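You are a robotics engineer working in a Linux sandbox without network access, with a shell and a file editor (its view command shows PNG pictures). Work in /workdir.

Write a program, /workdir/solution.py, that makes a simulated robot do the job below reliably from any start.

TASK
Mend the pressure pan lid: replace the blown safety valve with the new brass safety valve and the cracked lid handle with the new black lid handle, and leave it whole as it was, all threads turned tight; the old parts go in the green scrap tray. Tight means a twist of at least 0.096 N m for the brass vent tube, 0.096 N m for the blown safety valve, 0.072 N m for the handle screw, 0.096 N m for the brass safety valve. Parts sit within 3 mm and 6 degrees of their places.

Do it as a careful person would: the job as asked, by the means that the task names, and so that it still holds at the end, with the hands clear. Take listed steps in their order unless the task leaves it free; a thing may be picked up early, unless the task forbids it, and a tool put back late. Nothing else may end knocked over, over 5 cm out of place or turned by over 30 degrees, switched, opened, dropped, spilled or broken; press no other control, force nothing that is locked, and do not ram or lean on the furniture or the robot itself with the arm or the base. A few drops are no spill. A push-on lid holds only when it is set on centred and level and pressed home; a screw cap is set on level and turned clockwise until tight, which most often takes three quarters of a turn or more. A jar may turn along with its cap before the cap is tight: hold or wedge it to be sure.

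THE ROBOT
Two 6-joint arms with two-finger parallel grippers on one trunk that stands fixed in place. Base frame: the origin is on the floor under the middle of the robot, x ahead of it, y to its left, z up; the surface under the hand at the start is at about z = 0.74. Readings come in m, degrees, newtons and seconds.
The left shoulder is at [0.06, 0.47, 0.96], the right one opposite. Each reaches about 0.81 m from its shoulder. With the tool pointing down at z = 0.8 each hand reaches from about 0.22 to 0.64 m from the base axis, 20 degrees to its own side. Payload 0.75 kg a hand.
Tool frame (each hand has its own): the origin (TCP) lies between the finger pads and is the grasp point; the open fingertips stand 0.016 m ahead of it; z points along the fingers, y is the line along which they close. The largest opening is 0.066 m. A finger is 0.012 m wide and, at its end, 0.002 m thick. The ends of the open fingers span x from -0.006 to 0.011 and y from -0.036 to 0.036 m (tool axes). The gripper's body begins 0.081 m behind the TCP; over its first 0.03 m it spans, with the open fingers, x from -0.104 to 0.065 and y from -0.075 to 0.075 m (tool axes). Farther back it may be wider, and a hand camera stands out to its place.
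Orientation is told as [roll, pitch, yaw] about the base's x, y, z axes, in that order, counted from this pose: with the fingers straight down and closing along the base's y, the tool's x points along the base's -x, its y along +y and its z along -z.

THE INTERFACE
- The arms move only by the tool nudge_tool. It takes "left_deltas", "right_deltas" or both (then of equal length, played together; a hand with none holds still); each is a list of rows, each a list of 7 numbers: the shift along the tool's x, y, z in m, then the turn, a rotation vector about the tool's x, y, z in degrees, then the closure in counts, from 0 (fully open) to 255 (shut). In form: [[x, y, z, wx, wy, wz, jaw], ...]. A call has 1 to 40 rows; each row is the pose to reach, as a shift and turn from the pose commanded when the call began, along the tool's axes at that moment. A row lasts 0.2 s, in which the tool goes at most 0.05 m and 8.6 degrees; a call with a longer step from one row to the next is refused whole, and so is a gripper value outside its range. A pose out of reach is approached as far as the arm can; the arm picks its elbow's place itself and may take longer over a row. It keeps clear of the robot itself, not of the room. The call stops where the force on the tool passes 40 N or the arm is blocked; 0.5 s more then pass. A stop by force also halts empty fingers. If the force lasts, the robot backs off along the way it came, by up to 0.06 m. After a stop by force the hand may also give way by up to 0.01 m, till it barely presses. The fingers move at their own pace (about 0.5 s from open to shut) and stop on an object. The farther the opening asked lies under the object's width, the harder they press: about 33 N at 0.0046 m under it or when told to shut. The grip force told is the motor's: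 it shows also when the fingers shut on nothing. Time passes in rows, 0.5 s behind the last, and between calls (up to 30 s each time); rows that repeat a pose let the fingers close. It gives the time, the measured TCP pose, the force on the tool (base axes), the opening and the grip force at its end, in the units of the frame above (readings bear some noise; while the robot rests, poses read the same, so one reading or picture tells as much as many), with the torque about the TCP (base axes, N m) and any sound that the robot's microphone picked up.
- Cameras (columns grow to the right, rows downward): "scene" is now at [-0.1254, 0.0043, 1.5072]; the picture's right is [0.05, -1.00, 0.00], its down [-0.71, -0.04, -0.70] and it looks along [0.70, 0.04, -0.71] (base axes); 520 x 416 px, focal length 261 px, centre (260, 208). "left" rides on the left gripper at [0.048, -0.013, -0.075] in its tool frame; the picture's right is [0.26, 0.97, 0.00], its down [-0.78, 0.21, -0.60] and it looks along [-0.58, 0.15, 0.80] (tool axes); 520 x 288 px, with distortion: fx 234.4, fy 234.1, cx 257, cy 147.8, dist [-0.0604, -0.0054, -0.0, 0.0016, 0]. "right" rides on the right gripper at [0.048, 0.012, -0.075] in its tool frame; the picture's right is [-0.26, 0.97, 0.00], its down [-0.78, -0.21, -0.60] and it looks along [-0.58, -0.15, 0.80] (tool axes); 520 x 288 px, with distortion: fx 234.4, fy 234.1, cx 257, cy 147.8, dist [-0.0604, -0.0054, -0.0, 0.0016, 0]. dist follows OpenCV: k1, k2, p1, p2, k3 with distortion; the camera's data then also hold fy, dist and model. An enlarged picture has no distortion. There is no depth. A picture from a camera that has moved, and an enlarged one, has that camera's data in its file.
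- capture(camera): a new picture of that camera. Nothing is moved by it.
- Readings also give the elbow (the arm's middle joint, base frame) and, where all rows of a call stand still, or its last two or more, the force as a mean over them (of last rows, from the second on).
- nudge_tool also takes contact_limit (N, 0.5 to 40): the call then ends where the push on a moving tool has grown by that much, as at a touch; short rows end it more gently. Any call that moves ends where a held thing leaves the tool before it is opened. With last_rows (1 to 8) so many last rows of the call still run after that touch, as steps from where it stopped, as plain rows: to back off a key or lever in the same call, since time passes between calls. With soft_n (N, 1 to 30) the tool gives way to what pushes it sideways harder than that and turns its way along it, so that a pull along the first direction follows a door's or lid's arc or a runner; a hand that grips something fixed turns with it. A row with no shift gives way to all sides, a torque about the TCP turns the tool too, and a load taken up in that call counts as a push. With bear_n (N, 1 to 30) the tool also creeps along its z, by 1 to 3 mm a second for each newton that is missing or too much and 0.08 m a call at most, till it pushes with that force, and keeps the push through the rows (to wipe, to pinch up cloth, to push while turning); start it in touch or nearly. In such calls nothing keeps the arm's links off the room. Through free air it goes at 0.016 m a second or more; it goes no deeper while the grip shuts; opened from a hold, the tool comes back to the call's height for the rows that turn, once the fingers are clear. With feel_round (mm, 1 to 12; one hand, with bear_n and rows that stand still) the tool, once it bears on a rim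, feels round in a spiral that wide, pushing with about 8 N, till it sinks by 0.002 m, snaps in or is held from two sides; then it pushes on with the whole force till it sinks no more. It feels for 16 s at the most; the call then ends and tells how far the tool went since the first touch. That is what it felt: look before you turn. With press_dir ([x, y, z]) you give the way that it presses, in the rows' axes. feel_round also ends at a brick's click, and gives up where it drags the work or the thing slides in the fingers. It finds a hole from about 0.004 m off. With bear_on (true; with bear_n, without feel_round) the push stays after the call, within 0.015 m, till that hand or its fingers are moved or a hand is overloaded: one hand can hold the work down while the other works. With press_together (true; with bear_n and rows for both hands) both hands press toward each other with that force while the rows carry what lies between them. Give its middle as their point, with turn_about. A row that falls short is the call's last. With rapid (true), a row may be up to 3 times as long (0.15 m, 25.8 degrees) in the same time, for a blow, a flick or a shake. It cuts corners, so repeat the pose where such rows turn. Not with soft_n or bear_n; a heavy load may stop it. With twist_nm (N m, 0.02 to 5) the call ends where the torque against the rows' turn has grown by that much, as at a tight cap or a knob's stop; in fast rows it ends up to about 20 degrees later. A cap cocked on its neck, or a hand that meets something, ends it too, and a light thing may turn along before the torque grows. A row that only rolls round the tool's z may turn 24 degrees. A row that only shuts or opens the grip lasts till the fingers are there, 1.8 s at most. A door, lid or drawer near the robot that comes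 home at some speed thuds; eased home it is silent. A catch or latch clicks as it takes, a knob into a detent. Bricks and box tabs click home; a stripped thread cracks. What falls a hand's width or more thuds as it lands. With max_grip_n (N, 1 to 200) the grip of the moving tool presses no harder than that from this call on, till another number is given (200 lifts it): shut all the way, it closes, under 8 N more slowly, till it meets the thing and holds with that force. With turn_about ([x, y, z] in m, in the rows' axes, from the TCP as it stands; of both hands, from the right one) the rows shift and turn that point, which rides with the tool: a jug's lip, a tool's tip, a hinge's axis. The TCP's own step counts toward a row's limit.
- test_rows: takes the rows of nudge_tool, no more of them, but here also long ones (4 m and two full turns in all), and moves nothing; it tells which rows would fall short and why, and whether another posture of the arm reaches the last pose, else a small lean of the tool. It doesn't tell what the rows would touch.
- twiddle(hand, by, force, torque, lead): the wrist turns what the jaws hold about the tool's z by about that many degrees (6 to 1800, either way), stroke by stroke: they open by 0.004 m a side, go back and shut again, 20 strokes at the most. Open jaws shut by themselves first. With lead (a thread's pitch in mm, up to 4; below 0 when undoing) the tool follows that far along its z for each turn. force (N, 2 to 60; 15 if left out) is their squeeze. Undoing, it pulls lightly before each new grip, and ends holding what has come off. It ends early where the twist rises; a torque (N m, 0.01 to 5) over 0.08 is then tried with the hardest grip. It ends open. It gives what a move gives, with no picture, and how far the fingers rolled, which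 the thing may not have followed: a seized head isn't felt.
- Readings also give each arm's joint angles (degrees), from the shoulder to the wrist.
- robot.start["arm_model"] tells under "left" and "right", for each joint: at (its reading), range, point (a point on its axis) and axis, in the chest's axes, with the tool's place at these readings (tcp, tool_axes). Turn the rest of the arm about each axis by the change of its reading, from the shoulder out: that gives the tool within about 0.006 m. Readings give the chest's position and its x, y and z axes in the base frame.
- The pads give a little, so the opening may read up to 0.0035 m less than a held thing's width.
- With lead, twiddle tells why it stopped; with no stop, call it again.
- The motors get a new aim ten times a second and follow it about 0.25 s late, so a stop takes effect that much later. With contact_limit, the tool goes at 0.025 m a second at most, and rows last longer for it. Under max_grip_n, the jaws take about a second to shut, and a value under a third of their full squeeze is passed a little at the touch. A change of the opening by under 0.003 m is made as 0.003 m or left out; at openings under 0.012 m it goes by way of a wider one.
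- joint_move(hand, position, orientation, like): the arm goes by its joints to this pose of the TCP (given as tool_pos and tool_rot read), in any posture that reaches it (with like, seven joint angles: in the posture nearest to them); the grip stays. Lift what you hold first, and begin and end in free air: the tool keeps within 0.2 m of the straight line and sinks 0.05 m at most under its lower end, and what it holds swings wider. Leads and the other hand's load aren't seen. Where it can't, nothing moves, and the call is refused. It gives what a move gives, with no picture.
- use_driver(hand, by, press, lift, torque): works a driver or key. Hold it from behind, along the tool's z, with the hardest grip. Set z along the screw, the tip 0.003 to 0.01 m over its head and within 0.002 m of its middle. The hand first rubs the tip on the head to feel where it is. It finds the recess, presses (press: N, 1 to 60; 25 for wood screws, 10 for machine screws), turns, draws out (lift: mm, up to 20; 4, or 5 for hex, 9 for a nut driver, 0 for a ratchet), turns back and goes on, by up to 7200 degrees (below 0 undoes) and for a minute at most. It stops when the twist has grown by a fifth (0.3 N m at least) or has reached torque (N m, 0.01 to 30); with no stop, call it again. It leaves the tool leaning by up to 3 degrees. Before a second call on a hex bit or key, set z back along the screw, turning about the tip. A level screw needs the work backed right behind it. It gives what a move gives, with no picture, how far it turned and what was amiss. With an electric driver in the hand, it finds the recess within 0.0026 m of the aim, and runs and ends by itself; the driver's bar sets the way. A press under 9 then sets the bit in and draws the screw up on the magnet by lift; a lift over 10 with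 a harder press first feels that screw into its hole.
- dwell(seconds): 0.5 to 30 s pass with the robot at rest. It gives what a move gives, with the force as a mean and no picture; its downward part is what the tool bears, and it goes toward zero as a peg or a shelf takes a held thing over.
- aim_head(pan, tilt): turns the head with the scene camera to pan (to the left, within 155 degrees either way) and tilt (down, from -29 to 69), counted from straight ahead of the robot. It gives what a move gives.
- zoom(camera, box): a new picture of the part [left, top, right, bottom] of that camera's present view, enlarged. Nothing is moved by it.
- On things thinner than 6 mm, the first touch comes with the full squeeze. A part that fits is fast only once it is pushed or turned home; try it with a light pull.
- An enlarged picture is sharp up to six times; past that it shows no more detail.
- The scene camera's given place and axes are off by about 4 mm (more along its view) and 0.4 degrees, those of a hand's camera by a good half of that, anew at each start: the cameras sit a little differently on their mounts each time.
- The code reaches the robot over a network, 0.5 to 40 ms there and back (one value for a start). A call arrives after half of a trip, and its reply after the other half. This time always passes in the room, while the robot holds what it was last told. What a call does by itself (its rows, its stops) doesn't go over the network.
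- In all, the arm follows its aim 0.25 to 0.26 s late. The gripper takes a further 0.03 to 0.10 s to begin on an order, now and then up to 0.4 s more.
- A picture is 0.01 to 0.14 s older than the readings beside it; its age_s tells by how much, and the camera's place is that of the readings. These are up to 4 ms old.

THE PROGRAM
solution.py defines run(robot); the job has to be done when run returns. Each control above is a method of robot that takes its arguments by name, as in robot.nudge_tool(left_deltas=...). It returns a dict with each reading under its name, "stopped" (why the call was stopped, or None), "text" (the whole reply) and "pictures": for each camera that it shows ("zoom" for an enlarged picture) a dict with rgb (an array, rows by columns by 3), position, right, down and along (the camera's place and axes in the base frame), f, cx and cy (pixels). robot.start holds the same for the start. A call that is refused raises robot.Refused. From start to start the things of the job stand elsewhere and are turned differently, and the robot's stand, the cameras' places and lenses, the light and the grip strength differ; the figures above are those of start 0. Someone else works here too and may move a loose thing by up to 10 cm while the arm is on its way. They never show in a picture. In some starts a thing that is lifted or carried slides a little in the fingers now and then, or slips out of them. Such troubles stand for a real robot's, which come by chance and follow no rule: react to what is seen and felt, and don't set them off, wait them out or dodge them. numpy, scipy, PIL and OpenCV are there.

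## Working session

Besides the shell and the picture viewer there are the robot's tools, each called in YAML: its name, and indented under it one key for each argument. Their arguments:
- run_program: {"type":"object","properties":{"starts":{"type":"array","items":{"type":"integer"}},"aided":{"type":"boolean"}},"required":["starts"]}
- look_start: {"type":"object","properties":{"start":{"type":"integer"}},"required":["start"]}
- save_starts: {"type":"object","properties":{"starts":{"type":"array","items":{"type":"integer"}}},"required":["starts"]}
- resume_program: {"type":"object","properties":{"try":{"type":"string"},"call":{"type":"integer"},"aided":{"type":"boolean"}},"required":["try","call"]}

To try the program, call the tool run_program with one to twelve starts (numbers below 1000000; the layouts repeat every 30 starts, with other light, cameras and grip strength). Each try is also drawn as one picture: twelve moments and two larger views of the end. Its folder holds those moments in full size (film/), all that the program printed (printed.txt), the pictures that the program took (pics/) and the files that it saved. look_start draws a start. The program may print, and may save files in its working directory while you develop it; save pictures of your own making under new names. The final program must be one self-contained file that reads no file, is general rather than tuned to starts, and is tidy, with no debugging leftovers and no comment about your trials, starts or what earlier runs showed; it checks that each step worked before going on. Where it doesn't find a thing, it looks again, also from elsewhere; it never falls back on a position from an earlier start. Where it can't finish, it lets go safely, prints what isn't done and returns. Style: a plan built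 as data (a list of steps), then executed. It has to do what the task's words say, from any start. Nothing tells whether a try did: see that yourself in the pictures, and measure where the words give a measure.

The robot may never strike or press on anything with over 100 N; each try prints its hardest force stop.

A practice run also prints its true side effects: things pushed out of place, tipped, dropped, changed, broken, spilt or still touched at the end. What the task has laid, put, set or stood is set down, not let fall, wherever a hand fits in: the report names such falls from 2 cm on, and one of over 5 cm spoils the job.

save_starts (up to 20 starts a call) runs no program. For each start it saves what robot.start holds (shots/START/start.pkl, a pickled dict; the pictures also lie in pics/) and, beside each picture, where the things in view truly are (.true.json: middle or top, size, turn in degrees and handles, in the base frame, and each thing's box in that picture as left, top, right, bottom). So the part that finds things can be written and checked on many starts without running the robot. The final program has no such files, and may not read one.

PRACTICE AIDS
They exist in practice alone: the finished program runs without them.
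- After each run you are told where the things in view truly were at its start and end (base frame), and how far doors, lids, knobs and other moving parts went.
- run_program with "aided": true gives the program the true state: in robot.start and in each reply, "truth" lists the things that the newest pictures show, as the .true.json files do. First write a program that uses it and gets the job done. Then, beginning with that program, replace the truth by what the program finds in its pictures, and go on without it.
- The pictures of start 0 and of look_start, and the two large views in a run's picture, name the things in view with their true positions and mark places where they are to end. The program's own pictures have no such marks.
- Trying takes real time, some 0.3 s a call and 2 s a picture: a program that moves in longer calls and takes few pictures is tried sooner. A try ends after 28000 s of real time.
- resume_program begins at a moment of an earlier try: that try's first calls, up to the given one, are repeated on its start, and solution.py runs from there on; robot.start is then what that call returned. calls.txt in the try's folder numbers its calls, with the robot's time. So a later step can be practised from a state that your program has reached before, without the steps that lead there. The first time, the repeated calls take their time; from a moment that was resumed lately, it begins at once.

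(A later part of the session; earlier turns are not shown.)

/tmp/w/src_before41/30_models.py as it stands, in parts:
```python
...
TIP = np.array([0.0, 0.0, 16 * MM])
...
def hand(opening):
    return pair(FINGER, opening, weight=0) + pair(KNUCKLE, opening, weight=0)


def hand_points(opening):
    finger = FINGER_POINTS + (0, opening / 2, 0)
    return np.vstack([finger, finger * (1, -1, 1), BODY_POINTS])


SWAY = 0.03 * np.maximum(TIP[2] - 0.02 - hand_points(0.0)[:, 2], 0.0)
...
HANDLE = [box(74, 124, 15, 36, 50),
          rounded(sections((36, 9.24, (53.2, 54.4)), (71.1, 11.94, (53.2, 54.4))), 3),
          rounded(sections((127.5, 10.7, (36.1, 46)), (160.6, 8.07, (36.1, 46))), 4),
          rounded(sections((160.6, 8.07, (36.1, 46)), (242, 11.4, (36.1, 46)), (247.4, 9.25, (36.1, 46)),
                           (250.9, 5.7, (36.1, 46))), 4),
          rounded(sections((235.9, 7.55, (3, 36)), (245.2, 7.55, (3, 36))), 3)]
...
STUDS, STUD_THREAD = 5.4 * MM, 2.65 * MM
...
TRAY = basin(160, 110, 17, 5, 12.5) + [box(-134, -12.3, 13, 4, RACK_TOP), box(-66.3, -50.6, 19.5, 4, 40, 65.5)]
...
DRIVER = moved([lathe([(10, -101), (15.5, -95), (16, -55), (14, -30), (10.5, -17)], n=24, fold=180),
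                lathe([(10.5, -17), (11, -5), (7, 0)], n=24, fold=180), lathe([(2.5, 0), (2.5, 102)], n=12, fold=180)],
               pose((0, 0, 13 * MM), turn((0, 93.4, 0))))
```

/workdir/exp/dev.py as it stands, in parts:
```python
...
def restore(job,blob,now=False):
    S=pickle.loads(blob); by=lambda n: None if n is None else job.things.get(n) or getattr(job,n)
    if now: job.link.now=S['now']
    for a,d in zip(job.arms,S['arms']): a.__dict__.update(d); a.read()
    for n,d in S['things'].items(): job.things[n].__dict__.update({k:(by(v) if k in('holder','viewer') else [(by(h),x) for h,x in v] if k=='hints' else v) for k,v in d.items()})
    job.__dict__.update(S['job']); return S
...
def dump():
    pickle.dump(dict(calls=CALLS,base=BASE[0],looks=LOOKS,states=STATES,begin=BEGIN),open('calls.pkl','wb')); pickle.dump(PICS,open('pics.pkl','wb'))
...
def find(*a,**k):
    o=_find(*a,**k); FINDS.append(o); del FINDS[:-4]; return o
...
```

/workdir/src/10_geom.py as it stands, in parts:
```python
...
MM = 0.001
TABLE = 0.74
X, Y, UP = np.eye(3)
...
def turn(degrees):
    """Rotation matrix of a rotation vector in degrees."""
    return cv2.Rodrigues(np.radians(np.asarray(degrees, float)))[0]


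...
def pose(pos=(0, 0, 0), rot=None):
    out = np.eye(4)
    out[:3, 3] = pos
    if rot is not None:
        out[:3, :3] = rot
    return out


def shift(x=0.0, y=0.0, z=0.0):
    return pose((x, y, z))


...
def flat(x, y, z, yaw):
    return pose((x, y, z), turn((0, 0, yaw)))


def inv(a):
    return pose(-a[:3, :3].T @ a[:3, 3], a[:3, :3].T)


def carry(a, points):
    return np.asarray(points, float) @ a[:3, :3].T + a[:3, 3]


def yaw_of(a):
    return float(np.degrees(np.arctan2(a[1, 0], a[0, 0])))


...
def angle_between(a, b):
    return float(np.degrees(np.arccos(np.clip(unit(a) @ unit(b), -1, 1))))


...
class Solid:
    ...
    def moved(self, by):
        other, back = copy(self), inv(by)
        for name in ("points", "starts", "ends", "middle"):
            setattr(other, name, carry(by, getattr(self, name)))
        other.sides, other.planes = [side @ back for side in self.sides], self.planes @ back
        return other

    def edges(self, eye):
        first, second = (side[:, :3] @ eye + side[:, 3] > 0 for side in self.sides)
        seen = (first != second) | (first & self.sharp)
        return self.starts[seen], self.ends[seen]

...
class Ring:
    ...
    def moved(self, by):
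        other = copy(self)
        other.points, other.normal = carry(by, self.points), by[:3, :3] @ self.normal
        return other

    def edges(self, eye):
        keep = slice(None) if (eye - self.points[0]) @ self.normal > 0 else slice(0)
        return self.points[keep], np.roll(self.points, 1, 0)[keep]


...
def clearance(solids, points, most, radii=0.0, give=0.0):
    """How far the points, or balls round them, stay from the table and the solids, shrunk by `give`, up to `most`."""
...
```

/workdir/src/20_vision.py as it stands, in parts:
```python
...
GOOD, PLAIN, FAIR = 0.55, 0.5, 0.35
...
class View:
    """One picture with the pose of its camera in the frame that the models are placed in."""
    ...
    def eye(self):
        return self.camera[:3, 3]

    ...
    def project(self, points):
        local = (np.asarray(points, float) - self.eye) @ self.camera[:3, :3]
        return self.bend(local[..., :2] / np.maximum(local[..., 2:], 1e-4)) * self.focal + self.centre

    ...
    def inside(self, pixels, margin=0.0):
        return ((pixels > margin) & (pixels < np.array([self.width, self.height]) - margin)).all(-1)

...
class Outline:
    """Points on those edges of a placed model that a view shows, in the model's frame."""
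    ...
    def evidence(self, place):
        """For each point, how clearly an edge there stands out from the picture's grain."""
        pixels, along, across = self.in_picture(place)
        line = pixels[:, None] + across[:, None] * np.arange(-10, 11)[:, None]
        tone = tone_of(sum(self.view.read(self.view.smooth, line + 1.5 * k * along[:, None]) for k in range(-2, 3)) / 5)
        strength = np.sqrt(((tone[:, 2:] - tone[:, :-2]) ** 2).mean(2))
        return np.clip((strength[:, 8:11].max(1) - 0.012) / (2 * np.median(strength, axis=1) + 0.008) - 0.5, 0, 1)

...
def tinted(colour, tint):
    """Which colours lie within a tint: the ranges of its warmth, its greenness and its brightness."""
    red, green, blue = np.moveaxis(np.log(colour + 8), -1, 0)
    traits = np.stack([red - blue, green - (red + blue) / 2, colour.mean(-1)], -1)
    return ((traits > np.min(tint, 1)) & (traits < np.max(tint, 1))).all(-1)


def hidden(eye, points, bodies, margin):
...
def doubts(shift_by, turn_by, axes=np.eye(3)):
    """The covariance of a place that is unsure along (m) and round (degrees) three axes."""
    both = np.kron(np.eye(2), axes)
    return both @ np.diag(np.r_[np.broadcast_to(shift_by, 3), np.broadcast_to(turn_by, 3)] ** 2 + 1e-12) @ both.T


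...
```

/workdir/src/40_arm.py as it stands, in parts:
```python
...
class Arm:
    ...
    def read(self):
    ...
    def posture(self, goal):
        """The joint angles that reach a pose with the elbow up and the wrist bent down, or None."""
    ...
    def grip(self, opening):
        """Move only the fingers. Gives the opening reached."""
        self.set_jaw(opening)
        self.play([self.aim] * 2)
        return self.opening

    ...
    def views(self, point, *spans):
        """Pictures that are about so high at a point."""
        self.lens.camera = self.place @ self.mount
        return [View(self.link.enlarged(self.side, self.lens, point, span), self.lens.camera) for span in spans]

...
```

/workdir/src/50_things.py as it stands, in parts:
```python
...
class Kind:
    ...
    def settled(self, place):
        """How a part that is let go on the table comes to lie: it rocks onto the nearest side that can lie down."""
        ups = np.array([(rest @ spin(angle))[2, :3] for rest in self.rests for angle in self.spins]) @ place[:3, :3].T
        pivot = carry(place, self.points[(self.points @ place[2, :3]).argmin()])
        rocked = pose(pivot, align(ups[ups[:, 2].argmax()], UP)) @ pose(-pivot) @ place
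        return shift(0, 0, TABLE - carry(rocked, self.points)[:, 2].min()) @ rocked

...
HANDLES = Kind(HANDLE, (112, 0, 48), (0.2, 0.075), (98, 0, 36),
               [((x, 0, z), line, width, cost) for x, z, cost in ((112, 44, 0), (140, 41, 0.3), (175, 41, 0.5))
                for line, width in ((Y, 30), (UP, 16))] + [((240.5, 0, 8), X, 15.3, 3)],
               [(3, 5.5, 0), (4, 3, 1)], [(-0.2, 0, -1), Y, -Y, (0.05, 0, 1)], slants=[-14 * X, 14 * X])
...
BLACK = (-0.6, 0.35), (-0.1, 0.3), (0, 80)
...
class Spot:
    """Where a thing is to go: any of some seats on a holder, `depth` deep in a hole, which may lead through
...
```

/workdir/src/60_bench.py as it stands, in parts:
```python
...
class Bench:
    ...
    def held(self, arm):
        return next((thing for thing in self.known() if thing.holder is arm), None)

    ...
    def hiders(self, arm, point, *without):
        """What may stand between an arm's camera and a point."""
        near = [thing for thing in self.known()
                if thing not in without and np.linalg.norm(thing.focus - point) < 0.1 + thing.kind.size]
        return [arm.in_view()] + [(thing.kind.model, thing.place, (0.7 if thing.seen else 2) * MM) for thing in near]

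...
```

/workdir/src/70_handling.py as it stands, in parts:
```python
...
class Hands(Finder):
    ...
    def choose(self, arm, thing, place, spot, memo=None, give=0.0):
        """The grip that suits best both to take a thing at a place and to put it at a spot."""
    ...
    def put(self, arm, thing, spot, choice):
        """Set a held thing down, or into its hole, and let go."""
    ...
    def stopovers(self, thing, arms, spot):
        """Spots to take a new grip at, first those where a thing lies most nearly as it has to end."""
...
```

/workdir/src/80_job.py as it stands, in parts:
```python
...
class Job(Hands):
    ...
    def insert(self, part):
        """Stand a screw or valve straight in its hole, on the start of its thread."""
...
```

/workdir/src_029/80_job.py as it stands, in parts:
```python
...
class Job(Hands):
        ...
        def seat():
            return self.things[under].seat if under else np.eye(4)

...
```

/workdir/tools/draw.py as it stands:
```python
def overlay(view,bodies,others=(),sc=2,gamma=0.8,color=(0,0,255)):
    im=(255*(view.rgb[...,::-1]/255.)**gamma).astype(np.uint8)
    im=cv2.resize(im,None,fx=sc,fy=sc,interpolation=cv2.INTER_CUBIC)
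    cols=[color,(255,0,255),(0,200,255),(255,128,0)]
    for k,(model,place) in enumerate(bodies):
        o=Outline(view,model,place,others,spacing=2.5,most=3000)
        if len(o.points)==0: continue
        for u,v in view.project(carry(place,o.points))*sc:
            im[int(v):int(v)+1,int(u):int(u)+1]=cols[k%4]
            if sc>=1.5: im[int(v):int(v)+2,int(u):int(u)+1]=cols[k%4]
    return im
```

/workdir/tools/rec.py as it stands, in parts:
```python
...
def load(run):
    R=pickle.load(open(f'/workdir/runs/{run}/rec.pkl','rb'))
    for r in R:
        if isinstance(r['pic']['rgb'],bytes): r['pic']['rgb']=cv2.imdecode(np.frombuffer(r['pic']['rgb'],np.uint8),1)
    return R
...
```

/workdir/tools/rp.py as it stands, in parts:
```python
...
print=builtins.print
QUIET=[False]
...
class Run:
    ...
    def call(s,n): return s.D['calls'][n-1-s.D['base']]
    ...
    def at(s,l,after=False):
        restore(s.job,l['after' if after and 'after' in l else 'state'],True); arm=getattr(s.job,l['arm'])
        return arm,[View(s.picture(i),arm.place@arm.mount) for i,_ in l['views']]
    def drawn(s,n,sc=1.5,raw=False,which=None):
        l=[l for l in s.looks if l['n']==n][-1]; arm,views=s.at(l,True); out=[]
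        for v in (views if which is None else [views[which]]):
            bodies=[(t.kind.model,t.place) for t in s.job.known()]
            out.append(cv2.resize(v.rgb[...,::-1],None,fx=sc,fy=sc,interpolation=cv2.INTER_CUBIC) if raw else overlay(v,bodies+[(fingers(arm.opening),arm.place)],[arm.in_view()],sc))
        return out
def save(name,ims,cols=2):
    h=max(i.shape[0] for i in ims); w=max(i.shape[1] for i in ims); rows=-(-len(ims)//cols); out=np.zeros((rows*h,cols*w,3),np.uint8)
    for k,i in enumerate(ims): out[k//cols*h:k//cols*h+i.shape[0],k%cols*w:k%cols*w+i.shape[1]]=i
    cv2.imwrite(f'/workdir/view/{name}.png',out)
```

View /workdir/view/pv1.png

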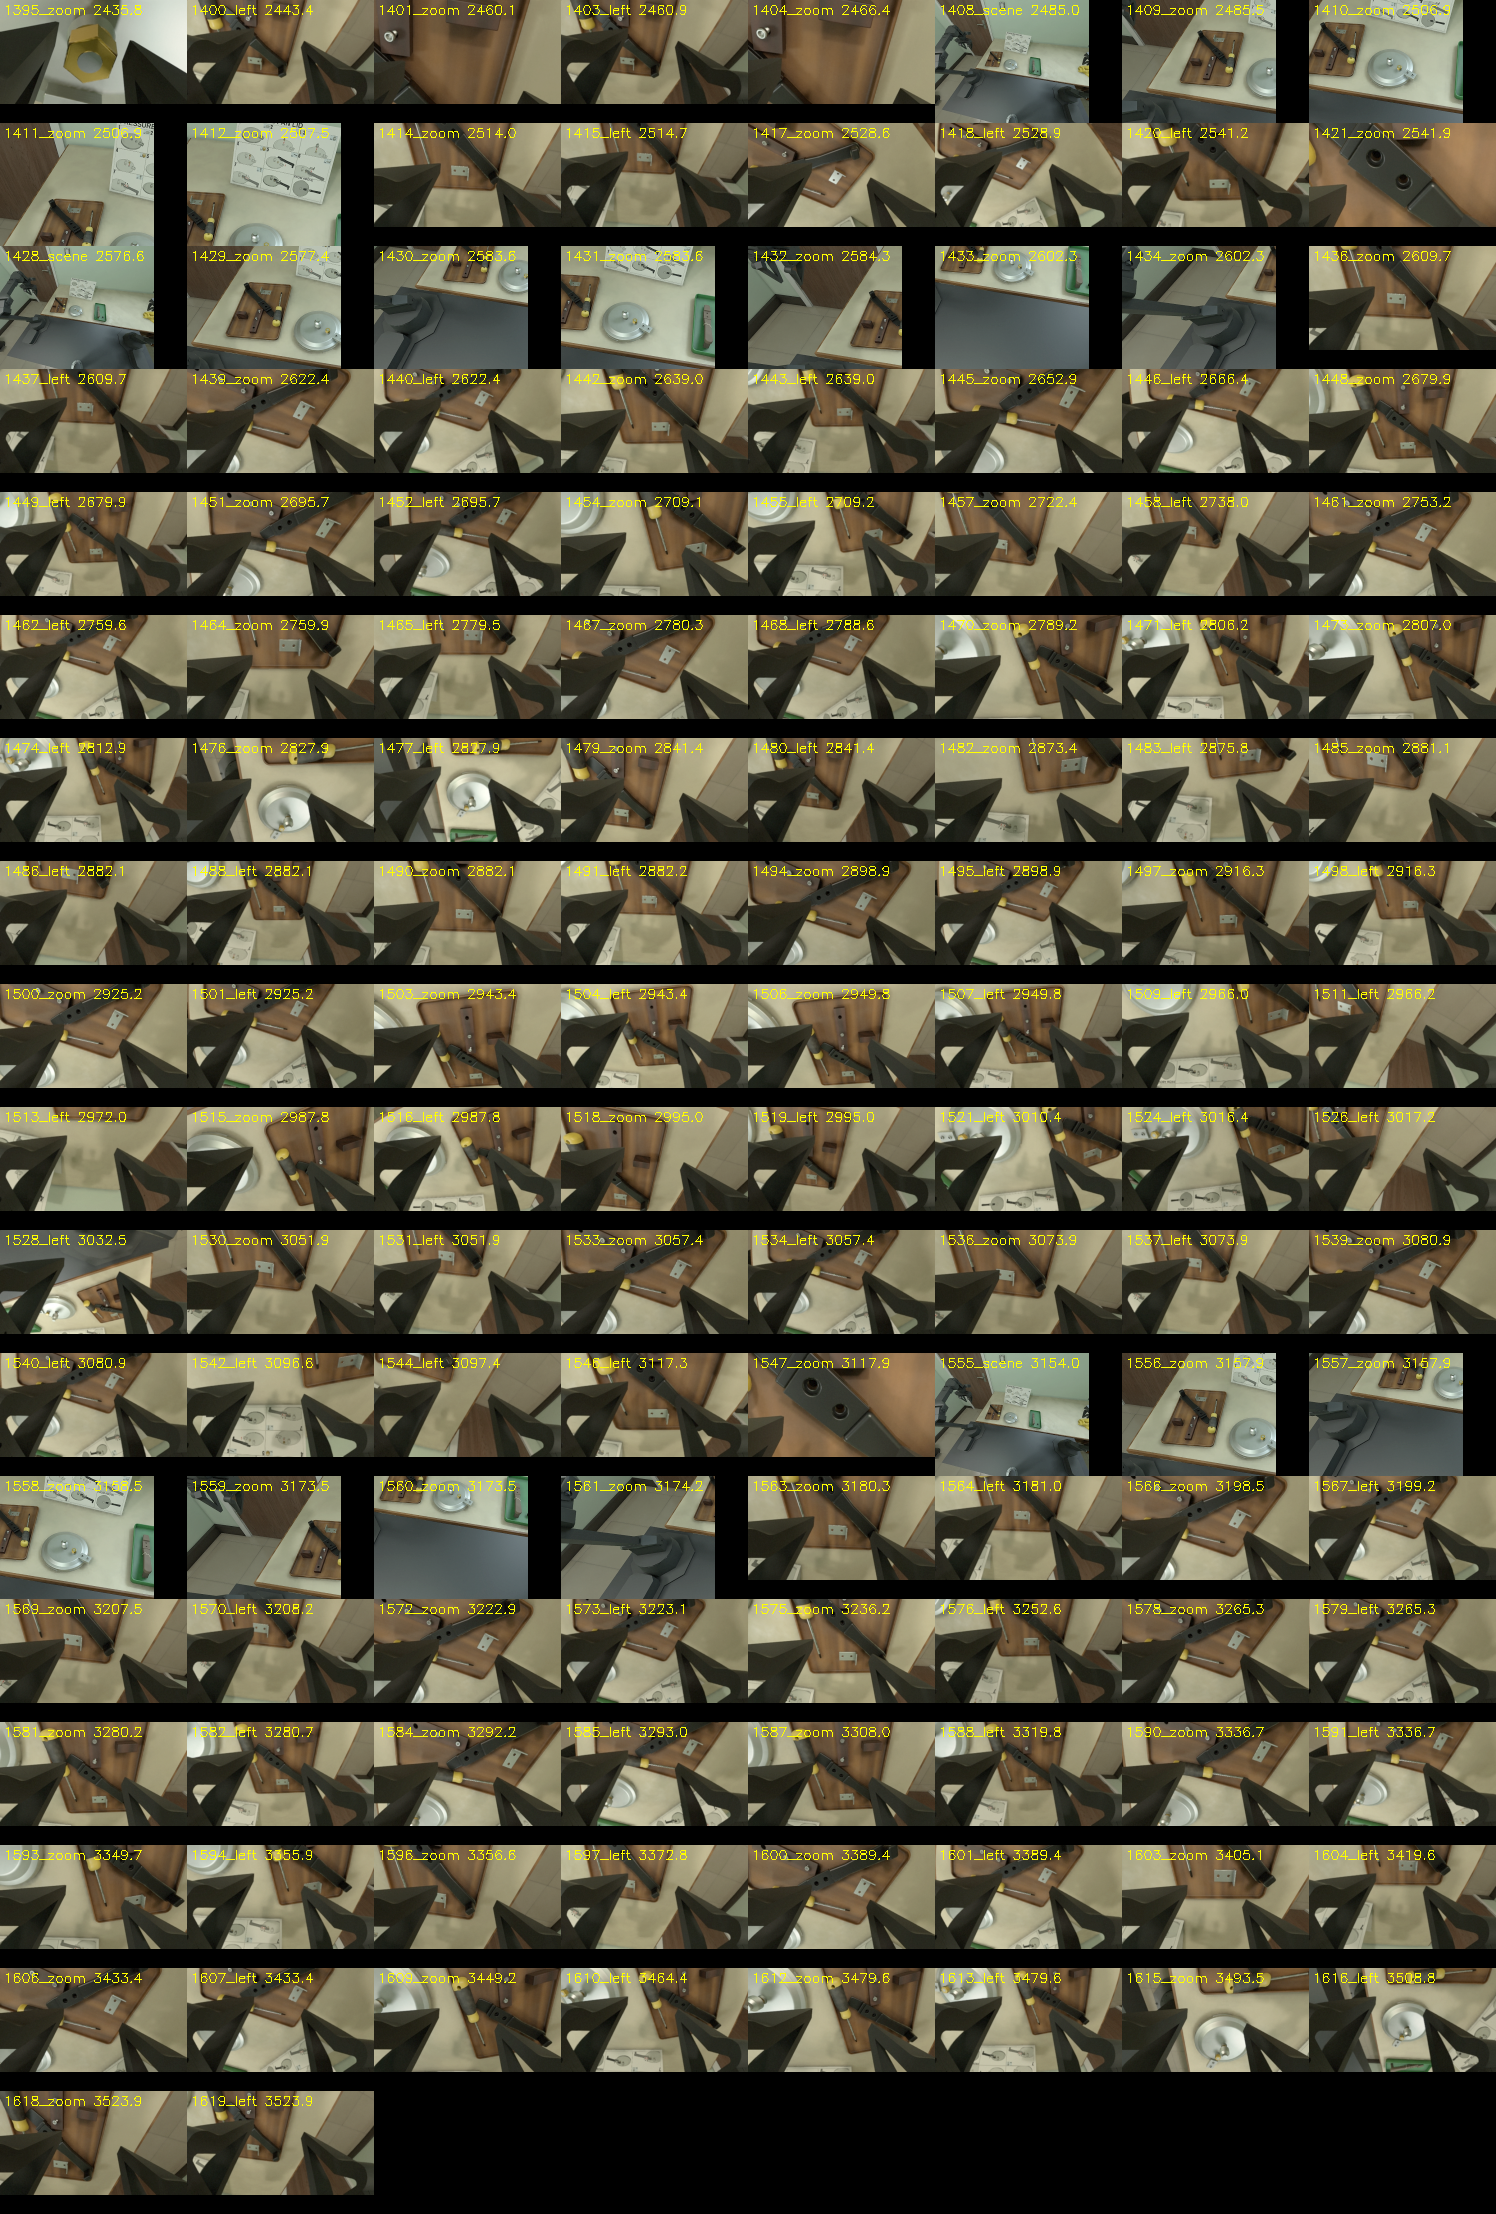

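```bash
cd /workdir && cat > /tmp/w/hs.py <<'E'
import sys; sys.path.insert(0,'tools')
from rp import *
QUIET[0]=True
R=Run('038_start60'); J=R.job
restore(J,R.D['states'][14],True)
h=J.things['new handle']; K=h.kind; arm=J.left
for r in K.rests+K.slants: print('rest up',(r[2,:3]*100).round(),'tilt %.0f'%angle_between(r[:3,2],UP))
corners=np.vstack([p.points for p in K.model])
def lying(tilt): return shift(*-carry(tilt,K.middle)[:2],-carry(tilt,corners)[:,2].min())@tilt
own=K.model
for z in (8,11,14):
  for across,deep in ((3,5.5),(3,3)):
    row=[]
    for phi in (40,50,60,70,80,120,150):
        best=[]
        for sgn in (1,-1):
            d=np.array([0,-np.sin(np.radians(phi)),-np.cos(np.radians(phi))]); y=sgn*X; x=np.cross(y,d); rot=np.array([x,y,d]).T
            tool=pose(np.array((240.5,0,z))*MM-rot@(TIP+(across*MM,0,-deep*MM)),rot)
            up=shift(0,0,1.5)
            c=min(clearance(moved(own,up),carry(up@tool,hand_points(w)),0.02,SWAY) for w in (15.3*MM+2.5*MM,21.3*MM))
            t=[clearance([],carry(shift(0,0,TABLE)@pl@tool,hand_points(21.3*MM)),0.05,SWAY) for pl in (K.rests[2] if K.rests[2][2,1]>0 else K.rests[1],lying(pose(rot=turn(15*X))@K.rests[0]))]
            best.append('%.1f/%.0f,%.0f'%(c*1e3,t[0]*1e3,t[1]*1e3))
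        row.append('%d: '%phi+' '.join(best))
    print(z,deep,' | '.join(row),flush=True)
E
timeout 60 python3 /tmp/w/hs.py
```

```text
rest up [22.  0. 98.] tilt 13
rest up [   0. -100.   -0.] tilt 90
rest up [  0. 100.  -0.] tilt 90
rest up [  -4.    0. -100.] tilt 178
rest up [ 21. -24.  95.] tilt 19
rest up [21. 24. 95.] tilt 19
Traceback (most recent call last):
  File "/tmp/w/hs.py", line 20, in <module>
    c=min(clearance(moved(own,up),carry(up@tool,hand_points(w)),0.02,SWAY) for w in (15.3*MM+2.5*MM,21.3*MM))
  File "/tmp/w/hs.py", line 20, in <genexpr>
    c=min(clearance(moved(own,up),carry(up@tool,hand_points(w)),0.02,SWAY) for w in (15.3*MM+2.5*MM,21.3*MM))
          ~~~~~~~~~^^^^^^^^^^^^^^^^^^^^^^^^^^^^^^^^^^^^^^^^^^^^^^^^^^^^^^^
  File "/workdir/src/10_geom.py", line 211, in clearance
    if (solid.middle + solid.radius > low).all() and (solid.middle - solid.radius < high).all():
        ^^^^^^^^^^^^
AttributeError: 'Ring' object has no attribute 'middle'
```

```bash
cd /workdir && sed -i 's/^own=K.model/own=[p for p in K.model if p.blocks]/; s/turn(15\*X)/turn(14*X)/' /tmp/w/hs.py && timeout 60 python3 /tmp/w/hs.py | tail -6; grep -n "^def turn\b" -A4 src/10_geom.py; grep -n "def moved" -A4 src/*.py
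```

```text
8 5.5 40: -7.6/-19,3 -4.7/6,3 | 50: -4.7/5,3 -0.7/8,-4 | 60: 0.4/8,2 1.1/8,-28 | 70: 1.6/9,-14 1.1/8,-51 | 80: 1.4/9,-32 1.1/9,-73 | 120: 1.1/8,-104 1.1/8,-148 | 150: 1.1/-11,-142 1.1/-43,-173
8 3 40: -8.4/-18,5 -4.8/7,5 | 50: -3.7/7,5 -0.3/10,-2 | 60: 0.7/10,4 1.1/10,-26 | 70: 1.4/11,-13 1.1/11,-50 | 80: 1.3/12,-31 1.1/11,-72 | 120: 1.1/10,-105 1.1/10,-148 | 150: 1.1/-9,-143 1.1/-41,-175
11 5.5 40: -8.1/-19,6 -5.9/6,6 | 50: -5.6/5,5 -2.6/8,-1 | 60: -1.8/8,5 1.1/8,-25 | 70: 1.1/9,-11 1.1/8,-49 | 80: 1.1/9,-30 1.1/9,-71 | 120: 1.1/8,-101 1.1/8,-145 | 150: 1.1/-11,-139 1.1/-43,-170
11 3 40: -8.8/-18,8 -5.8/7,8 | 50: -5.2/7,7 -2.2/10,1 | 60: -1.2/10,7 1.1/10,-24 | 70: 1.1/11,-10 1.1/11,-47 | 80: 1.1/12,-29 1.1/11,-70 | 120: 1.1/10,-102 1.1/10,-145 | 150: 1.1/-9,-140 1.1/-41,-172
14 5.5 40: -8.5/-19,9 -7.4/6,8 | 50: -6.6/5,8 -4.1/8,2 | 60: -3.6/8,8 -0.5/8,-22 | 70: 0.0/9,-9 1.1/8,-46 | 80: 1.1/9,-27 1.1/9,-68 | 120: 1.1/8,-99 1.1/8,-142 | 150: 1.1/-11,-136 1.1/-43,-167
14 3 40: -8.9/-18,11 -7.3/7,11 | 50: -5.9/7,10 -3.2/10,4 | 60: -3.2/10,10 -0.0/10,-21 | 70: 0.8/11,-7 1.1/11,-44 | 80: 1.1/12,-26 1.1/11,-67 | 120: 1.1/10,-99 1.1/10,-142 | 150: 1.1/-9,-138 1.1/-41,-169
26:def turn(degrees):
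27-    """Rotation matrix of a rotation vector in degrees."""
28-    return cv2.Rodrigues(np.radians(np.asarray(degrees, float)))[0]
29-
30-
src/10_geom.py:127:    def moved(self, by):
src/10_geom.py-128-        other, back = copy(self), inv(by)
src/10_geom.py-129-        for name in ("points", "starts", "ends", "middle"):
src/10_geom.py-130-            setattr(other, name, carry(by, getattr(self, name)))
src/10_geom.py-131-        other.sides, other.planes = [side @ back for side in self.sides], self.planes @ back
--
src/10_geom.py:166:    def moved(self, by):
src/10_geom.py-167-        other = copy(self)
src/10_geom.py-168-        other.points, other.normal = carry(by, self.points), by[:3, :3] @ self.normal
src/10_geom.py-169-        return other
src/10_geom.py-170-
--
src/10_geom.py:195:def moved(model, by):
src/10_geom.py-196-    return [part.moved(by) for part in model]
src/10_geom.py-197-
src/10_geom.py-198-
src/10_geom.py-199-def samples(model, step):
```

```bash
cd /workdir && cat > /tmp/w/hs2.py <<'E'
import sys; sys.path.insert(0,'tools')
from rp import *
QUIET[0]=True
R=Run('038_start60'); J=R.job
restore(J,R.D['states'][14],True)
h=J.things['new handle']; K=h.kind; arm=J.left
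J.tray.seat=flat(0.45,1.62,TABLE,0); J.lid.seat=flat(0.45,-0.6,TABLE,-90);J.scrap.seat=flat(0.45,-1.6,TABLE,-90)
for side in (1,2):
  for hd in range(0,360,45):
    place=flat(0.45,0.30,TABLE,hd)@K.rests[side]
    h.put(None,place); t=time.time()
    seats=[flat(0.45,0.30,TABLE,a)@s for s in K.slants for a in range(0,360,45)]
    c=J.choose(arm,h,place,Spot(None,seats))
    print(side,hd,'%.1f'%c.cost,*( (c.grip.width,c.opening,'to yaw %d'%yaw_of(c.seat),arm.posture(place@c.grip.tool).round(),arm.posture(c.seat@c.grip.tool).round()) if c.grip else ()),'%.1fs'%(time.time()-t),flush=True)
E
timeout 60 python3 /tmp/w/hs2.py
```

```text
1 0 11.7 0.015300000000000001 0.0293 to yaw 138 [10. 47. 82. 38. 54. 75.] [   1.   45.   96.   27.   82. -141.] 0.2s
1 45 12.6 0.015300000000000001 0.0293 to yaw 138 [  6.  35. 108.  56.  24.  90.] [   1.   45.   96.   27.   82. -141.] 0.2s
1 90 inf 0.2s
1 135 11.9 0.015300000000000001 0.0293 to yaw 138 [ 32.  25. 130. -61.  35. -49.] [   1.   45.   96.   27.   82. -141.] 0.2s
1 180 11.6 0.015300000000000001 0.0293 to yaw 138 [ 41.  34. 110. -26.  61. -32.] [   1.   45.   96.   27.   82. -141.] 0.2s
1 225 11.6 0.015300000000000001 0.0293 to yaw 138 [38. 46. 84. -4. 82. -6.] [   1.   45.   96.   27.   82. -141.] 0.2s
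1 270 12.3 0.015300000000000001 0.0293 to yaw 138 [29. 57. 62. 14. 90. 25.] [   1.   45.   96.   27.   82. -141.] 0.2s
1 315 12.5 0.015300000000000001 0.0293 to yaw 138 [19. 57. 61. 27. 79. 53.] [   1.   45.   96.   27.   82. -141.] 0.2s
2 0 12.6 0.015300000000000001 0.0293 to yaw 176 [ 28.  57.  60. -27.  80. -54.] [ 45.  46.  94. -26.  83. 140.] 0.2s
2 45 12.2 0.015300000000000001 0.0293 to yaw 176 [ 17.  56.  62. -14.  90. -25.] [ 45.  46.  94. -26.  83. 140.] 0.2s
2 90 11.6 0.015300000000000001 0.0293 to yaw 176 [ 9. 46. 85.  4. 81.  6.] [ 45.  46.  94. -26.  83. 140.] 0.1s
2 135 11.6 0.015300000000000001 0.0293 to yaw 176 [  6.  33. 111.  26.  60.  31.] [ 45.  46.  94. -26.  83. 140.] 0.2s
2 180 12.0 0.015300000000000001 0.0293 to yaw 176 [ 16.  25. 130.  63.  34.  48.] [ 45.  46.  94. -26.  83. 140.] 0.2s
2 225 inf 0.2s
2 270 12.4 0.015300000000000001 0.0293 to yaw 176 [ 41.  35. 107. -55.  25. -91.] [ 45.  46.  94. -26.  83. 140.] 0.2s
2 315 11.7 0.015300000000000001 0.0293 to yaw 176 [ 37.  48.  80. -38.  55. -76.] [ 45.  46.  94. -26.  83. 140.] 0.2s
```

```bash
cd /workdir && cat exp/loop.py; sed -n 120,175p exp/dev.py; grep -n "new handle" runs/041_start*/log.txt | grep -i ">>>\|SEARCH\|FOUND\|DROP" | cut -c1-200 | head -70
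```

```text
# ---- fault injection: let carried things go, several times
STOP_AT[0]=17; MAX_SETBACKS[0]=18; DEADLINE[0]=1e9 if 'MOCK' in globals() else 5700
def extra(job):
    rng=np.random.default_rng(int(abs(np.sum(job.link.robot.start['left_tool_pos']))*1e5))
    plan=[('guard',7,0.05,0.45)]+[('guard',7,0.3,0.9)]*int(rng.random()<0.4)+[('cracked handle',8,0.0,0.9)]*int(rng.random()<0.8)
    plan+=[('blown valve',10,0.0,0.9)]*int(rng.random()<0.25)+[('new valve',11,0.6,1.0)]*int(rng.random()<0.35)+[('new handle',14,0.1,1.0)]*int(rng.random()<0.7)+[('guard',15,0.2,1.0)]
    print('inject',[p[:2] for p in plan]); put=Hands.put
    def dropping(s,arm,thing,spot,c):
        step=max(k for k in STATES if isinstance(k,int)); mine=[p for p in plan if p[:2]==(thing.name,step)]
        if mine and spot.holder:
            plan.remove(mine[0]); share=rng.uniform(*mine[0][2:])
            thing.hints=[(spot.holder,c.seat)]+thing.hints[-1:]
            goal=Fitting(arm,thing,spot,c.seat).tool(spot.depth+0.035); end=arm.posture(goal)
            mid=arm.chain.forward(arm.joints+arm.offsets+share*(end-arm.joints)); mid[2,3]=max(goal[2,3],arm.place[2,3])
            if rng.random()<0.3:
                tilted=mid@pose(rot=turn((rng.uniform(-25,25),rng.uniform(-20,20),0)))
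                if arm.strain(shift(0,0,0.03)@tilted)<5: mid=tilted
            while clearance(s.solids(),carry(mid,s.outline(arm)),0.018)<0.018: mid[2,3]+=0.004
            s.travel(arm,mid); arm.grip(arm.opening+0.02); arm.grip(0.0); P('INJECTED: dropped',thing.name,'share %.2f'%share,'lean',lean(mid),thing.focus*1e3)
            raise Trouble('the held thing left the tool (injected)')
        put(s,arm,thing,spot,c)
    Hands.put=dropping
_put=Hands.put
def _pt(s,arm,thing,spot,c):
    T=spot.place(c.seat)@inv(thing.seat); P(' PUT',arm.side,thing.name,ref(spot.holder),c.seat[:3,3]*1e3,round(yaw_of(c.seat)),'cost %.1f'%c.cost,'lean',lean(T),'open',round(c.opening*1e3),'q',arm.posture(T).round()); _put(s,arm,thing,spot,c)
Hands.put=_pt
class Halt(BaseException): pass
STOP_AT=[None]; MAX_SETBACKS=[99]; DEADLINE=[1e9]
def guarded(f):
    def g(job):
        try: f(job)
        except (Trouble,job.link.robot.Refused): dump(); raise
        except Exception as e: STATES['t%d'%N()]=state(job); P('BUG',traceback.format_exc()); raise Trouble('BUG '+repr(e))
    return g
Job.recover=guarded(Job.recover)
def traced(i,step):
    def skill(job,*a):
        if i==STOP_AT[0] or _time.time()-T0>DEADLINE[0]: raise Halt()
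        STATES.setdefault(i,state(job)); P('STEP',i,step.text,'t',job.link.now['t'],'real',round(_time.time()-T0))
        try: step.skill(job,*a)
        except Trouble:
            STATES['t%d'%N()]=state(job); MAX_SETBACKS[0]-=1; dump()
            if MAX_SETBACKS[0]<0: P(traceback.format_exc(limit=-3)); raise Halt()
            raise
        except (Halt,job.link.robot.Refused): raise
        except Exception as e:
            STATES['t%d'%N()]=state(job); MAX_SETBACKS[0]-=2; P('BUG',traceback.format_exc()); raise Trouble('BUG '+repr(e))
    return step._replace(skill=skill)
SAVED=None; FIRST=[0]
def run(robot):
    if SAVED: 
        robot.start.update({k:v for k,v in with_pictures(SAVED['begin']).items() if k in('arm_model','chest position','chest axes','pictures')})
    BEGIN.update(SAVED['begin'] if SAVED else begin_of(robot)); note(robot.start.get('truth'))
    job=JOB[0]=Job(robot)
    if SAVED: BASE[0]=restore(job,SAVED['state'])['call']
    try:
        extra(job)
        left=execute(job,[traced(i,s) for i,s in enumerate(PLAN)][FIRST[0]:])
        leave(job)
        print('left:',[s.text for s in left][:1],'real',round(_time.time()-T0))
    except Halt: print('halted; real',round(_time.time()-T0))
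    except Exception: P(traceback.format_exc()); print('CRASH',traceback.format_exc()[-200:])
    finally: STATES['end']=state(job); dump()
def extra(job): pass
runs/041_start101/log.txt:1:#0 >>> inject [('guard', 7), ('guard', 7), ('cracked handle', 8), ('new handle', 14), ('guard', 15)]
runs/041_start101/log.txt:943:#1171 INJECTED: dropped new handle share 0.91 lean 14 [451.3 121.2 855.5]
runs/041_start101/log.txt:944:#1171 >>> Setback in 'put the new handle on': the held thing left the tool (injected)
runs/041_start101/log.txt:949:#1174 SEARCH new handle [([564.0, 25.0, 755.0], 90)]
runs/041_start101/log.txt:964:#1193 FOUND new handle None [565.7  36.4 755.9] t91
runs/041_start101/log.txt:968:#1196 >>> Setback in 'put the new handle on': no hand finds a way to take the new handle there
runs/041_start103/log.txt:1:#0 >>> inject [('guard', 7), ('cracked handle', 8), ('new valve', 11), ('new handle', 14), ('guard', 15)]
runs/041_start103/log.txt:1041:#1147 INJECTED: dropped new handle share 0.46 lean 1 [458.1 279.8 825.1]
runs/041_start103/log.txt:1042:#1147 >>> Setback in 'put the new handle on': the held thing left the tool (injected)
runs/041_start103/log.txt:1050:#1153 SEARCH new handle [([478.0, 256.0, 759.0], 6)]
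runs/041_start103/log.txt:1061:#1167 FOUND new handle None [475.6 257.6 757.5] t10
runs/041_start104/log.txt:1:#0 >>> inject [('guard', 7), ('cracked handle', 8), ('new valve', 11), ('new handle', 14), ('guard', 15)]
runs/041_start104/log.txt:962:#1101 INJECTED: dropped new handle share 0.69 lean 0 [484.3 273.2 825.3]
runs/041_start104/log.txt:963:#1101 >>> Setback in 'put the new handle on': the held thing left the tool (injected)
runs/041_start104/log.txt:971:#1107 SEARCH new handle [([487.0, 241.0, 765.0], 2)]
runs/041_start104/log.txt:984:#1123 FOUND new handle lid [478.2 252.4 806.9] t161
runs/041_start104/log.txt:989:#1126 >>> Setback in 'put the new handle on': no hand finds a way to take the new handle there
runs/041_start104/log.txt:990:#1126 SEARCH new handle [([487.0, 241.0, 765.0], 2)]
runs/041_start104/log.txt:1013:#1155 FOUND new handle lid [491.  240.3 788.5] t159
runs/041_start104/log.txt:1018:#1159 >>> Setback in 'put the new handle on': no hand finds a way to take the new handle there
runs/041_start104/log.txt:1022:#1162 SEARCH new handle [([487.0, 241.0, 765.0], 2)]
runs/041_start91/log.txt:1:#0 >>> inject [('guard', 7), ('guard', 7), ('cracked handle', 8), ('new handle', 14), ('guard', 15)]
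runs/041_start91/log.txt:20:#36 SEARCH new handle [([513.0, 370.0, 760.0], 8)]
runs/041_start91/log.txt:37:#54 FOUND new handle repair tray [508.5 379.5 753.5] t5
runs/041_start92/log.txt:1:#0 >>> inject [('guard', 7), ('guard', 7), ('cracked handle', 8), ('new handle', 14), ('guard', 15)]
runs/041_start92/log.txt:828:#966 INJECTED: dropped new handle share 0.65 lean 0 [438.2 201.6 854.2]
runs/041_start92/log.txt:829:#966 >>> Setback in 'put the new handle on': the held thing left the tool (injected)
runs/041_start92/log.txt:834:#969 SEARCH new handle [([451.0, 168.0, 783.0], 90)]
runs/041_start92/log.txt:850:#988 FOUND new handle lid [453.4 173.5 780.3] t90
runs/041_start92/log.txt:855:#991 >>> Setback in 'put the new handle on': no hand finds a way to take the new handle there
runs/041_start92/log.txt:856:#991 SEARCH new handle [([451.0, 168.0, 783.0], 90)]
runs/041_start92/log.txt:869:#1007 FOUND new handle lid [452.4 172.6 781.3] t90
runs/041_start92/log.txt:874:#1010 >>> Setback in 'put the new handle on': no hand finds a way to take the new handle there
runs/041_start92/log.txt:875:#1010 SEARCH new handle [([451.0, 168.0, 783.0], 90)]
runs/041_start92/log.txt:888:#1026 FOUND new handle lid [452.5 172.4 781.6] t90
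runs/041_start92/log.txt:893:#1029 >>> Setback in 'put the new handle on': no hand finds a way to take the new handle there
runs/041_start92/log.txt:894:#1029 SEARCH new handle [([451.0, 168.0, 783.0], 90)]
```

```bash
cd /workdir && cat > /tmp/w/hs3.py <<'E'
import sys; sys.path.insert(0,'tools')
from rp import *
QUIET[0]=True
R=Run('041_start101'); J=R.job
l=[l for l in R.looks if l['f']=='refit' and l['n']<=1196 and 'after' in l][-1]
restore(J,l['after'],True)
h=J.things['new handle']; K=h.kind; arm=J.left
print('edges',J.edges.round(2),'lid',J.lid.place[:2,3],'tray',J.tray.place[:2,3],'scrap',J.scrap.place[:2,3],'h',carry(h.place,K.middle),yaw_of(h.place),h.place[2,:3])
goal=Spot(J.lid,[np.eye(4)],STUDS); t=time.time()
stops=J.stopovers(h,{arm},goal); print(len(stops),'%.1fs'%(time.time()-t),flush=True)
memo={}
for s in stops[:int(sys.argv[1])]:
    t=time.time(); seat=s.seats[0]
    a=J.choose(arm,h,K.settled(seat),goal,memo).cost; t1=time.time()
    b=[J.choose(one,h,h.place,s,memo).cost for one in J.arms]
    print((carry(seat,K.middle)[:2]*1e3).round(),'yaw %d'%yaw_of(seat),(seat[2,:3]*10).round(),'onward %.1f'%a,'first',np.round(b,1),'%.1f %.1fs'%(t1-t,time.time()-t1),flush=True)
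E
timeout 40 python3 /tmp/w/hs3.py 45
```

```text
edges [[ 1.   0.  -0.7]
 [ 0.  -1.  -0.4]
 [-1.  -0.   0.3]
 [-0.   1.  -0.7]] lid [0.5 0.2] tray [0.5 0.5] scrap [ 0.6 -0.2] h [0.6 0.  0.8] -116.68077452389234 [ 0.  1. -0.]
171 21.7s
[505. 615.] yaw 0 [ 2.  0. 10.] onward 0.9 first [inf inf] 0.1 0.1s
[595. 255.] yaw 135 [ 2.  0. 10.] onward 7.7 first [inf inf] 1.3 0.0s
[625. 195.] yaw -90 [ 2.  0. 10.] onward 9.1 first [inf inf] 0.7 0.0s
[625. 210.] yaw 90 [ 2.  0. 10.] onward inf first [inf inf] 0.8 0.0s
[490. 615.] yaw 180 [ 2.  0. 10.] onward 0.7 first [inf inf] 0.0 0.0s
[550.  45.] yaw 45 [ 2.  0. 10.] onward inf first [inf inf] 0.9 0.0s
[520.  15.] yaw -135 [ 2.  0. 10.] onward inf first [inf inf] 0.9 0.0s
[625. 240.] yaw -45 [ 2.  0. 10.] onward 0.8 first [inf inf] 0.1 0.0s
[505. -15.] yaw 180 [ 2.  0. 10.] onward inf first [inf inf] 0.6 0.0s
[505. -15.] yaw 0 [ 2.  0. 10.] onward 7.6 first [inf inf] 0.4 0.0s
[580. 615.] yaw 0 [ 2.  0. 10.] onward 0.5 first [inf inf] 0.0 0.0s
[580.  75.] yaw -135 [ 2.  0. 10.] onward inf first [inf inf] 0.5 0.0s
[520. 315.] yaw 180 [ 2.  0. 10.] onward 1.2 first [inf inf] 0.2 0.0s
[565. 615.] yaw 180 [ 2.  0. 10.] onward 3.0 first [inf inf] 0.4 0.0s
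[625. 135.] yaw 90 [ 2.  0. 10.] onward inf first [inf inf] 0.4 0.0s
[580. 315.] yaw 0 [ 2.  0. 10.] onward 0.5 first [inf inf] 0.0 0.0s
[610.  90.] yaw 45 [ 2.  0. 10.] onward inf first [inf inf] 0.8 0.0s
[490.  15.] yaw 45 [ 2.  0. 10.] onward inf first [inf inf] 0.8 0.0s
[505. 315.] yaw 0 [ 2.  0. 10.] onward 2.0 first [inf inf] 0.4 0.0s
[640. 120.] yaw -90 [ 2.  0. 10.] onward inf first [inf inf] 0.5 0.0s
[610. 135.] yaw -135 [ 2.  0. 10.] onward inf first [inf inf] 0.7 0.0s
[580.  30.] yaw 180 [ 2.  0. 10.] onward inf first [inf inf] 0.6 0.0s
[460. -15.] yaw -135 [ 2.  0. 10.] onward inf first [inf inf] 0.7 0.0s
[580.  30.] yaw 0 [ 2.  0. 10.] onward 10.0 first [inf inf] 0.5 0.0s
[625.  60.] yaw 90 [ 2.  0. 10.] onward inf first [inf inf] 0.5 0.0s
[460.   0.] yaw 135 [ 2.  0. 10.] onward 15.2 first [inf inf] 1.1 0.0s
[610.  60.] yaw -90 [ 2.  0. 10.] onward inf first [inf inf] 0.3 0.0s
[475. -15.] yaw -45 [ 2.  0. 10.] onward 1.4 first [inf inf] 0.2 0.0s
[625. 165.] yaw 45 [ 2.  0. 10.] onward inf first [inf inf] 0.6 0.0s
[610.  15.] yaw -135 [ 2.  0. 10.] onward inf first [inf inf] 0.7 0.0s
[490.  60.] yaw 180 [ 2.  0. 10.] onward 11.7 first [inf inf] 1.0 0.0s
```

```bash
cd /workdir && cat > /tmp/w/hl.py <<'E'
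import sys; sys.path.insert(0,'tools')
from rp import *
QUIET[0]=True
rows=[]
for name in sys.argv[2:]:
    try: R=Run(name)
    except Exception: continue
    J=R.job; prev=-99
    for l in R.looks:
        if l['f']!='sight' or l['thing']!='repair tray' or 'after' not in l or l['n']>900: continue
        try: arm,views=R.at(l,True)
        except KeyError: continue
        h=J.things['new handle']
        if h.holder is not J.tray or h.lost or l['without']=='new handle' or l['score']<FAIR: continue
        v=views[0]; others=J.hiders(arm,h.focus,h)
        inner=carry(h.place,h.kind.points*(1,0.6,1))
        shown=v.inside(v.project(inner),1)&~hidden(v.eye,inner,[o[:2] for o in others],0.0)
        col=tinted(v.read(v.smooth,v.project(inner[None,shown])),h.tint).mean() if shown.any() else -1
        o=Outline(v,h.kind.model,h.place,others)
        ev=o.evidence(h.place).mean() if len(o.points)>3 else -1
        look=bool(J.held(arm)) and len(views)==2 and R.call(l['n']+1)['control'] in('zoom','capture') 
        rows.append((name,l['n'],J.held(arm).name if J.held(arm) else '',look,shown.sum(),col,len(o.points),ev))
pickle.dump(rows,open(sys.argv[1],'wb'))
E
A=$(ls runs | grep '^03[89]_'); B=$(ls runs | grep '^04[01]_'); (timeout 150 python3 /tmp/w/hl.py /tmp/w/hlA.pkl $A & timeout 150 python3 /tmp/w/hl.py /tmp/w/hlB.pkl $B; wait); python3 - <<'E'
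import pickle,numpy as np
rows=pickle.load(open('/tmp/w/hlA.pkl','rb'))+pickle.load(open('/tmp/w/hlB.pkl','rb'))
print(len(rows))
L=[r for r in rows if r[3]]
print('lookouts',len(L),'with n>=15 & shown>=3',sum(r[6]>=15 and r[4]>=3 for r in L))
print('first screw lookouts n:',sorted(r[6] for r in L if r[2]=='inner screw'))
for r in rows:
    if r[6]>=10 and r[4]>=2 and r[5]<0.65 and r[7]<0.55: print(r[0],r[1],r[2],r[3],'shown',r[4],'c%.2f'%r[5],'n',r[6],'e%.2f'%r[7])
E
```

```text
550
lookouts 127 with n>=15 & shown>=3 114
first screw lookouts n: [0, 0, 0, 0, 0, 3, 21, 22, 22, 23, 26, 27, 27, 30, 30, 30, 31, 31, 32, 36, 38, 39, 42, 43, 45, 49, 50, 53, 57, 58, 62, 69, 71, 76, 84, 84, 96, 177, 196, 203, 205, 214, 218, 222, 238, 254]
041_start104 891  False shown 13 c0.23 n 68 e0.13
```

```bash
cd /workdir && cat > /tmp/w/hp.py <<'E'
import sys,json; sys.path.insert(0,'tools')
from rp import *
QUIET[0]=True
R=Run('041_start104'); J=R.job
ims=R.drawn(891,1.0,which=0)
mount=J.left.mount
for run,pic,x,y,yaw in (('042_start23','420_left',0.545,0.45,0),('042_start108','435_left',0.454,0.405,5),('042_start108','449_left',0.454,0.405,5)):
    f=f'runs/{run}/pics/{pic}'
    if not os.path.exists(f+'.json'): print('no',f); continue
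    d=json.load(open(f+'.json')); d['rgb']=cv2.imread(f+'.png')[...,::-1].copy()
    v=View(d); tool=v.camera@inv(mount); oth=[(hand(0.008),tool,2*MM)]
    best=None
    rng=np.random.default_rng(0)
    for k in range(10):
        p=flat(x+rng.normal()*0.008,y+rng.normal()*0.008,TABLE,yaw+rng.normal()*2)
        s=find([v],TRAY+moved(DRIVER,shift(0,-62.5*MM,4*MM)),p,doubts((12*MM,12*MM,6*MM),(3,3,4)),np.array([-0.07,0,0.02]),oth)
        if best is None or s.score>best.score: best=s
    hp=best.place@shift(-144.4*MM,65.9*MM,4*MM)
    inner=carry(hp,HANDLES.points*(1,0.6,1))
    shown=v.inside(v.project(inner),1)&~hidden(v.eye,inner,[o[:2] for o in oth],0.0)
    col=tinted(v.read(v.smooth,v.project(inner[None,shown])),BLACK).mean()
    o=Outline(v,HANDLE,hp,oth)
    print(run,pic,'fit %.2f'%best.score,'shown',shown.sum(),'c%.2f'%col,'n',len(o.points),'e%.2f'%o.evidence(hp).mean(),flush=True)
    ims.append(overlay(v,[(TRAY,best.place),(HANDLE,hp)],oth,1.0))
save('pv',[cv2.resize(i,None,fx=1.4,fy=1.4) for i in ims],2)
E
ls runs/042_start108/pics | grep '^43[0-9]'; timeout 100 python3 /tmp/w/hp.py
```

```text
430_zoom.json
430_zoom.png
431_zoom.json
431_zoom.png
435_left.json
435_left.png
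436_zoom.json
436_zoom.png
437_zoom.json
437_zoom.png
042_start23 420_left fit 0.44 shown 53 c0.00 n 82 e0.00
042_start108 435_left fit 0.59 shown 16 c0.06 n 36 e0.13
042_start108 449_left fit 0.71 shown 29 c0.10 n 108 e0.08
```

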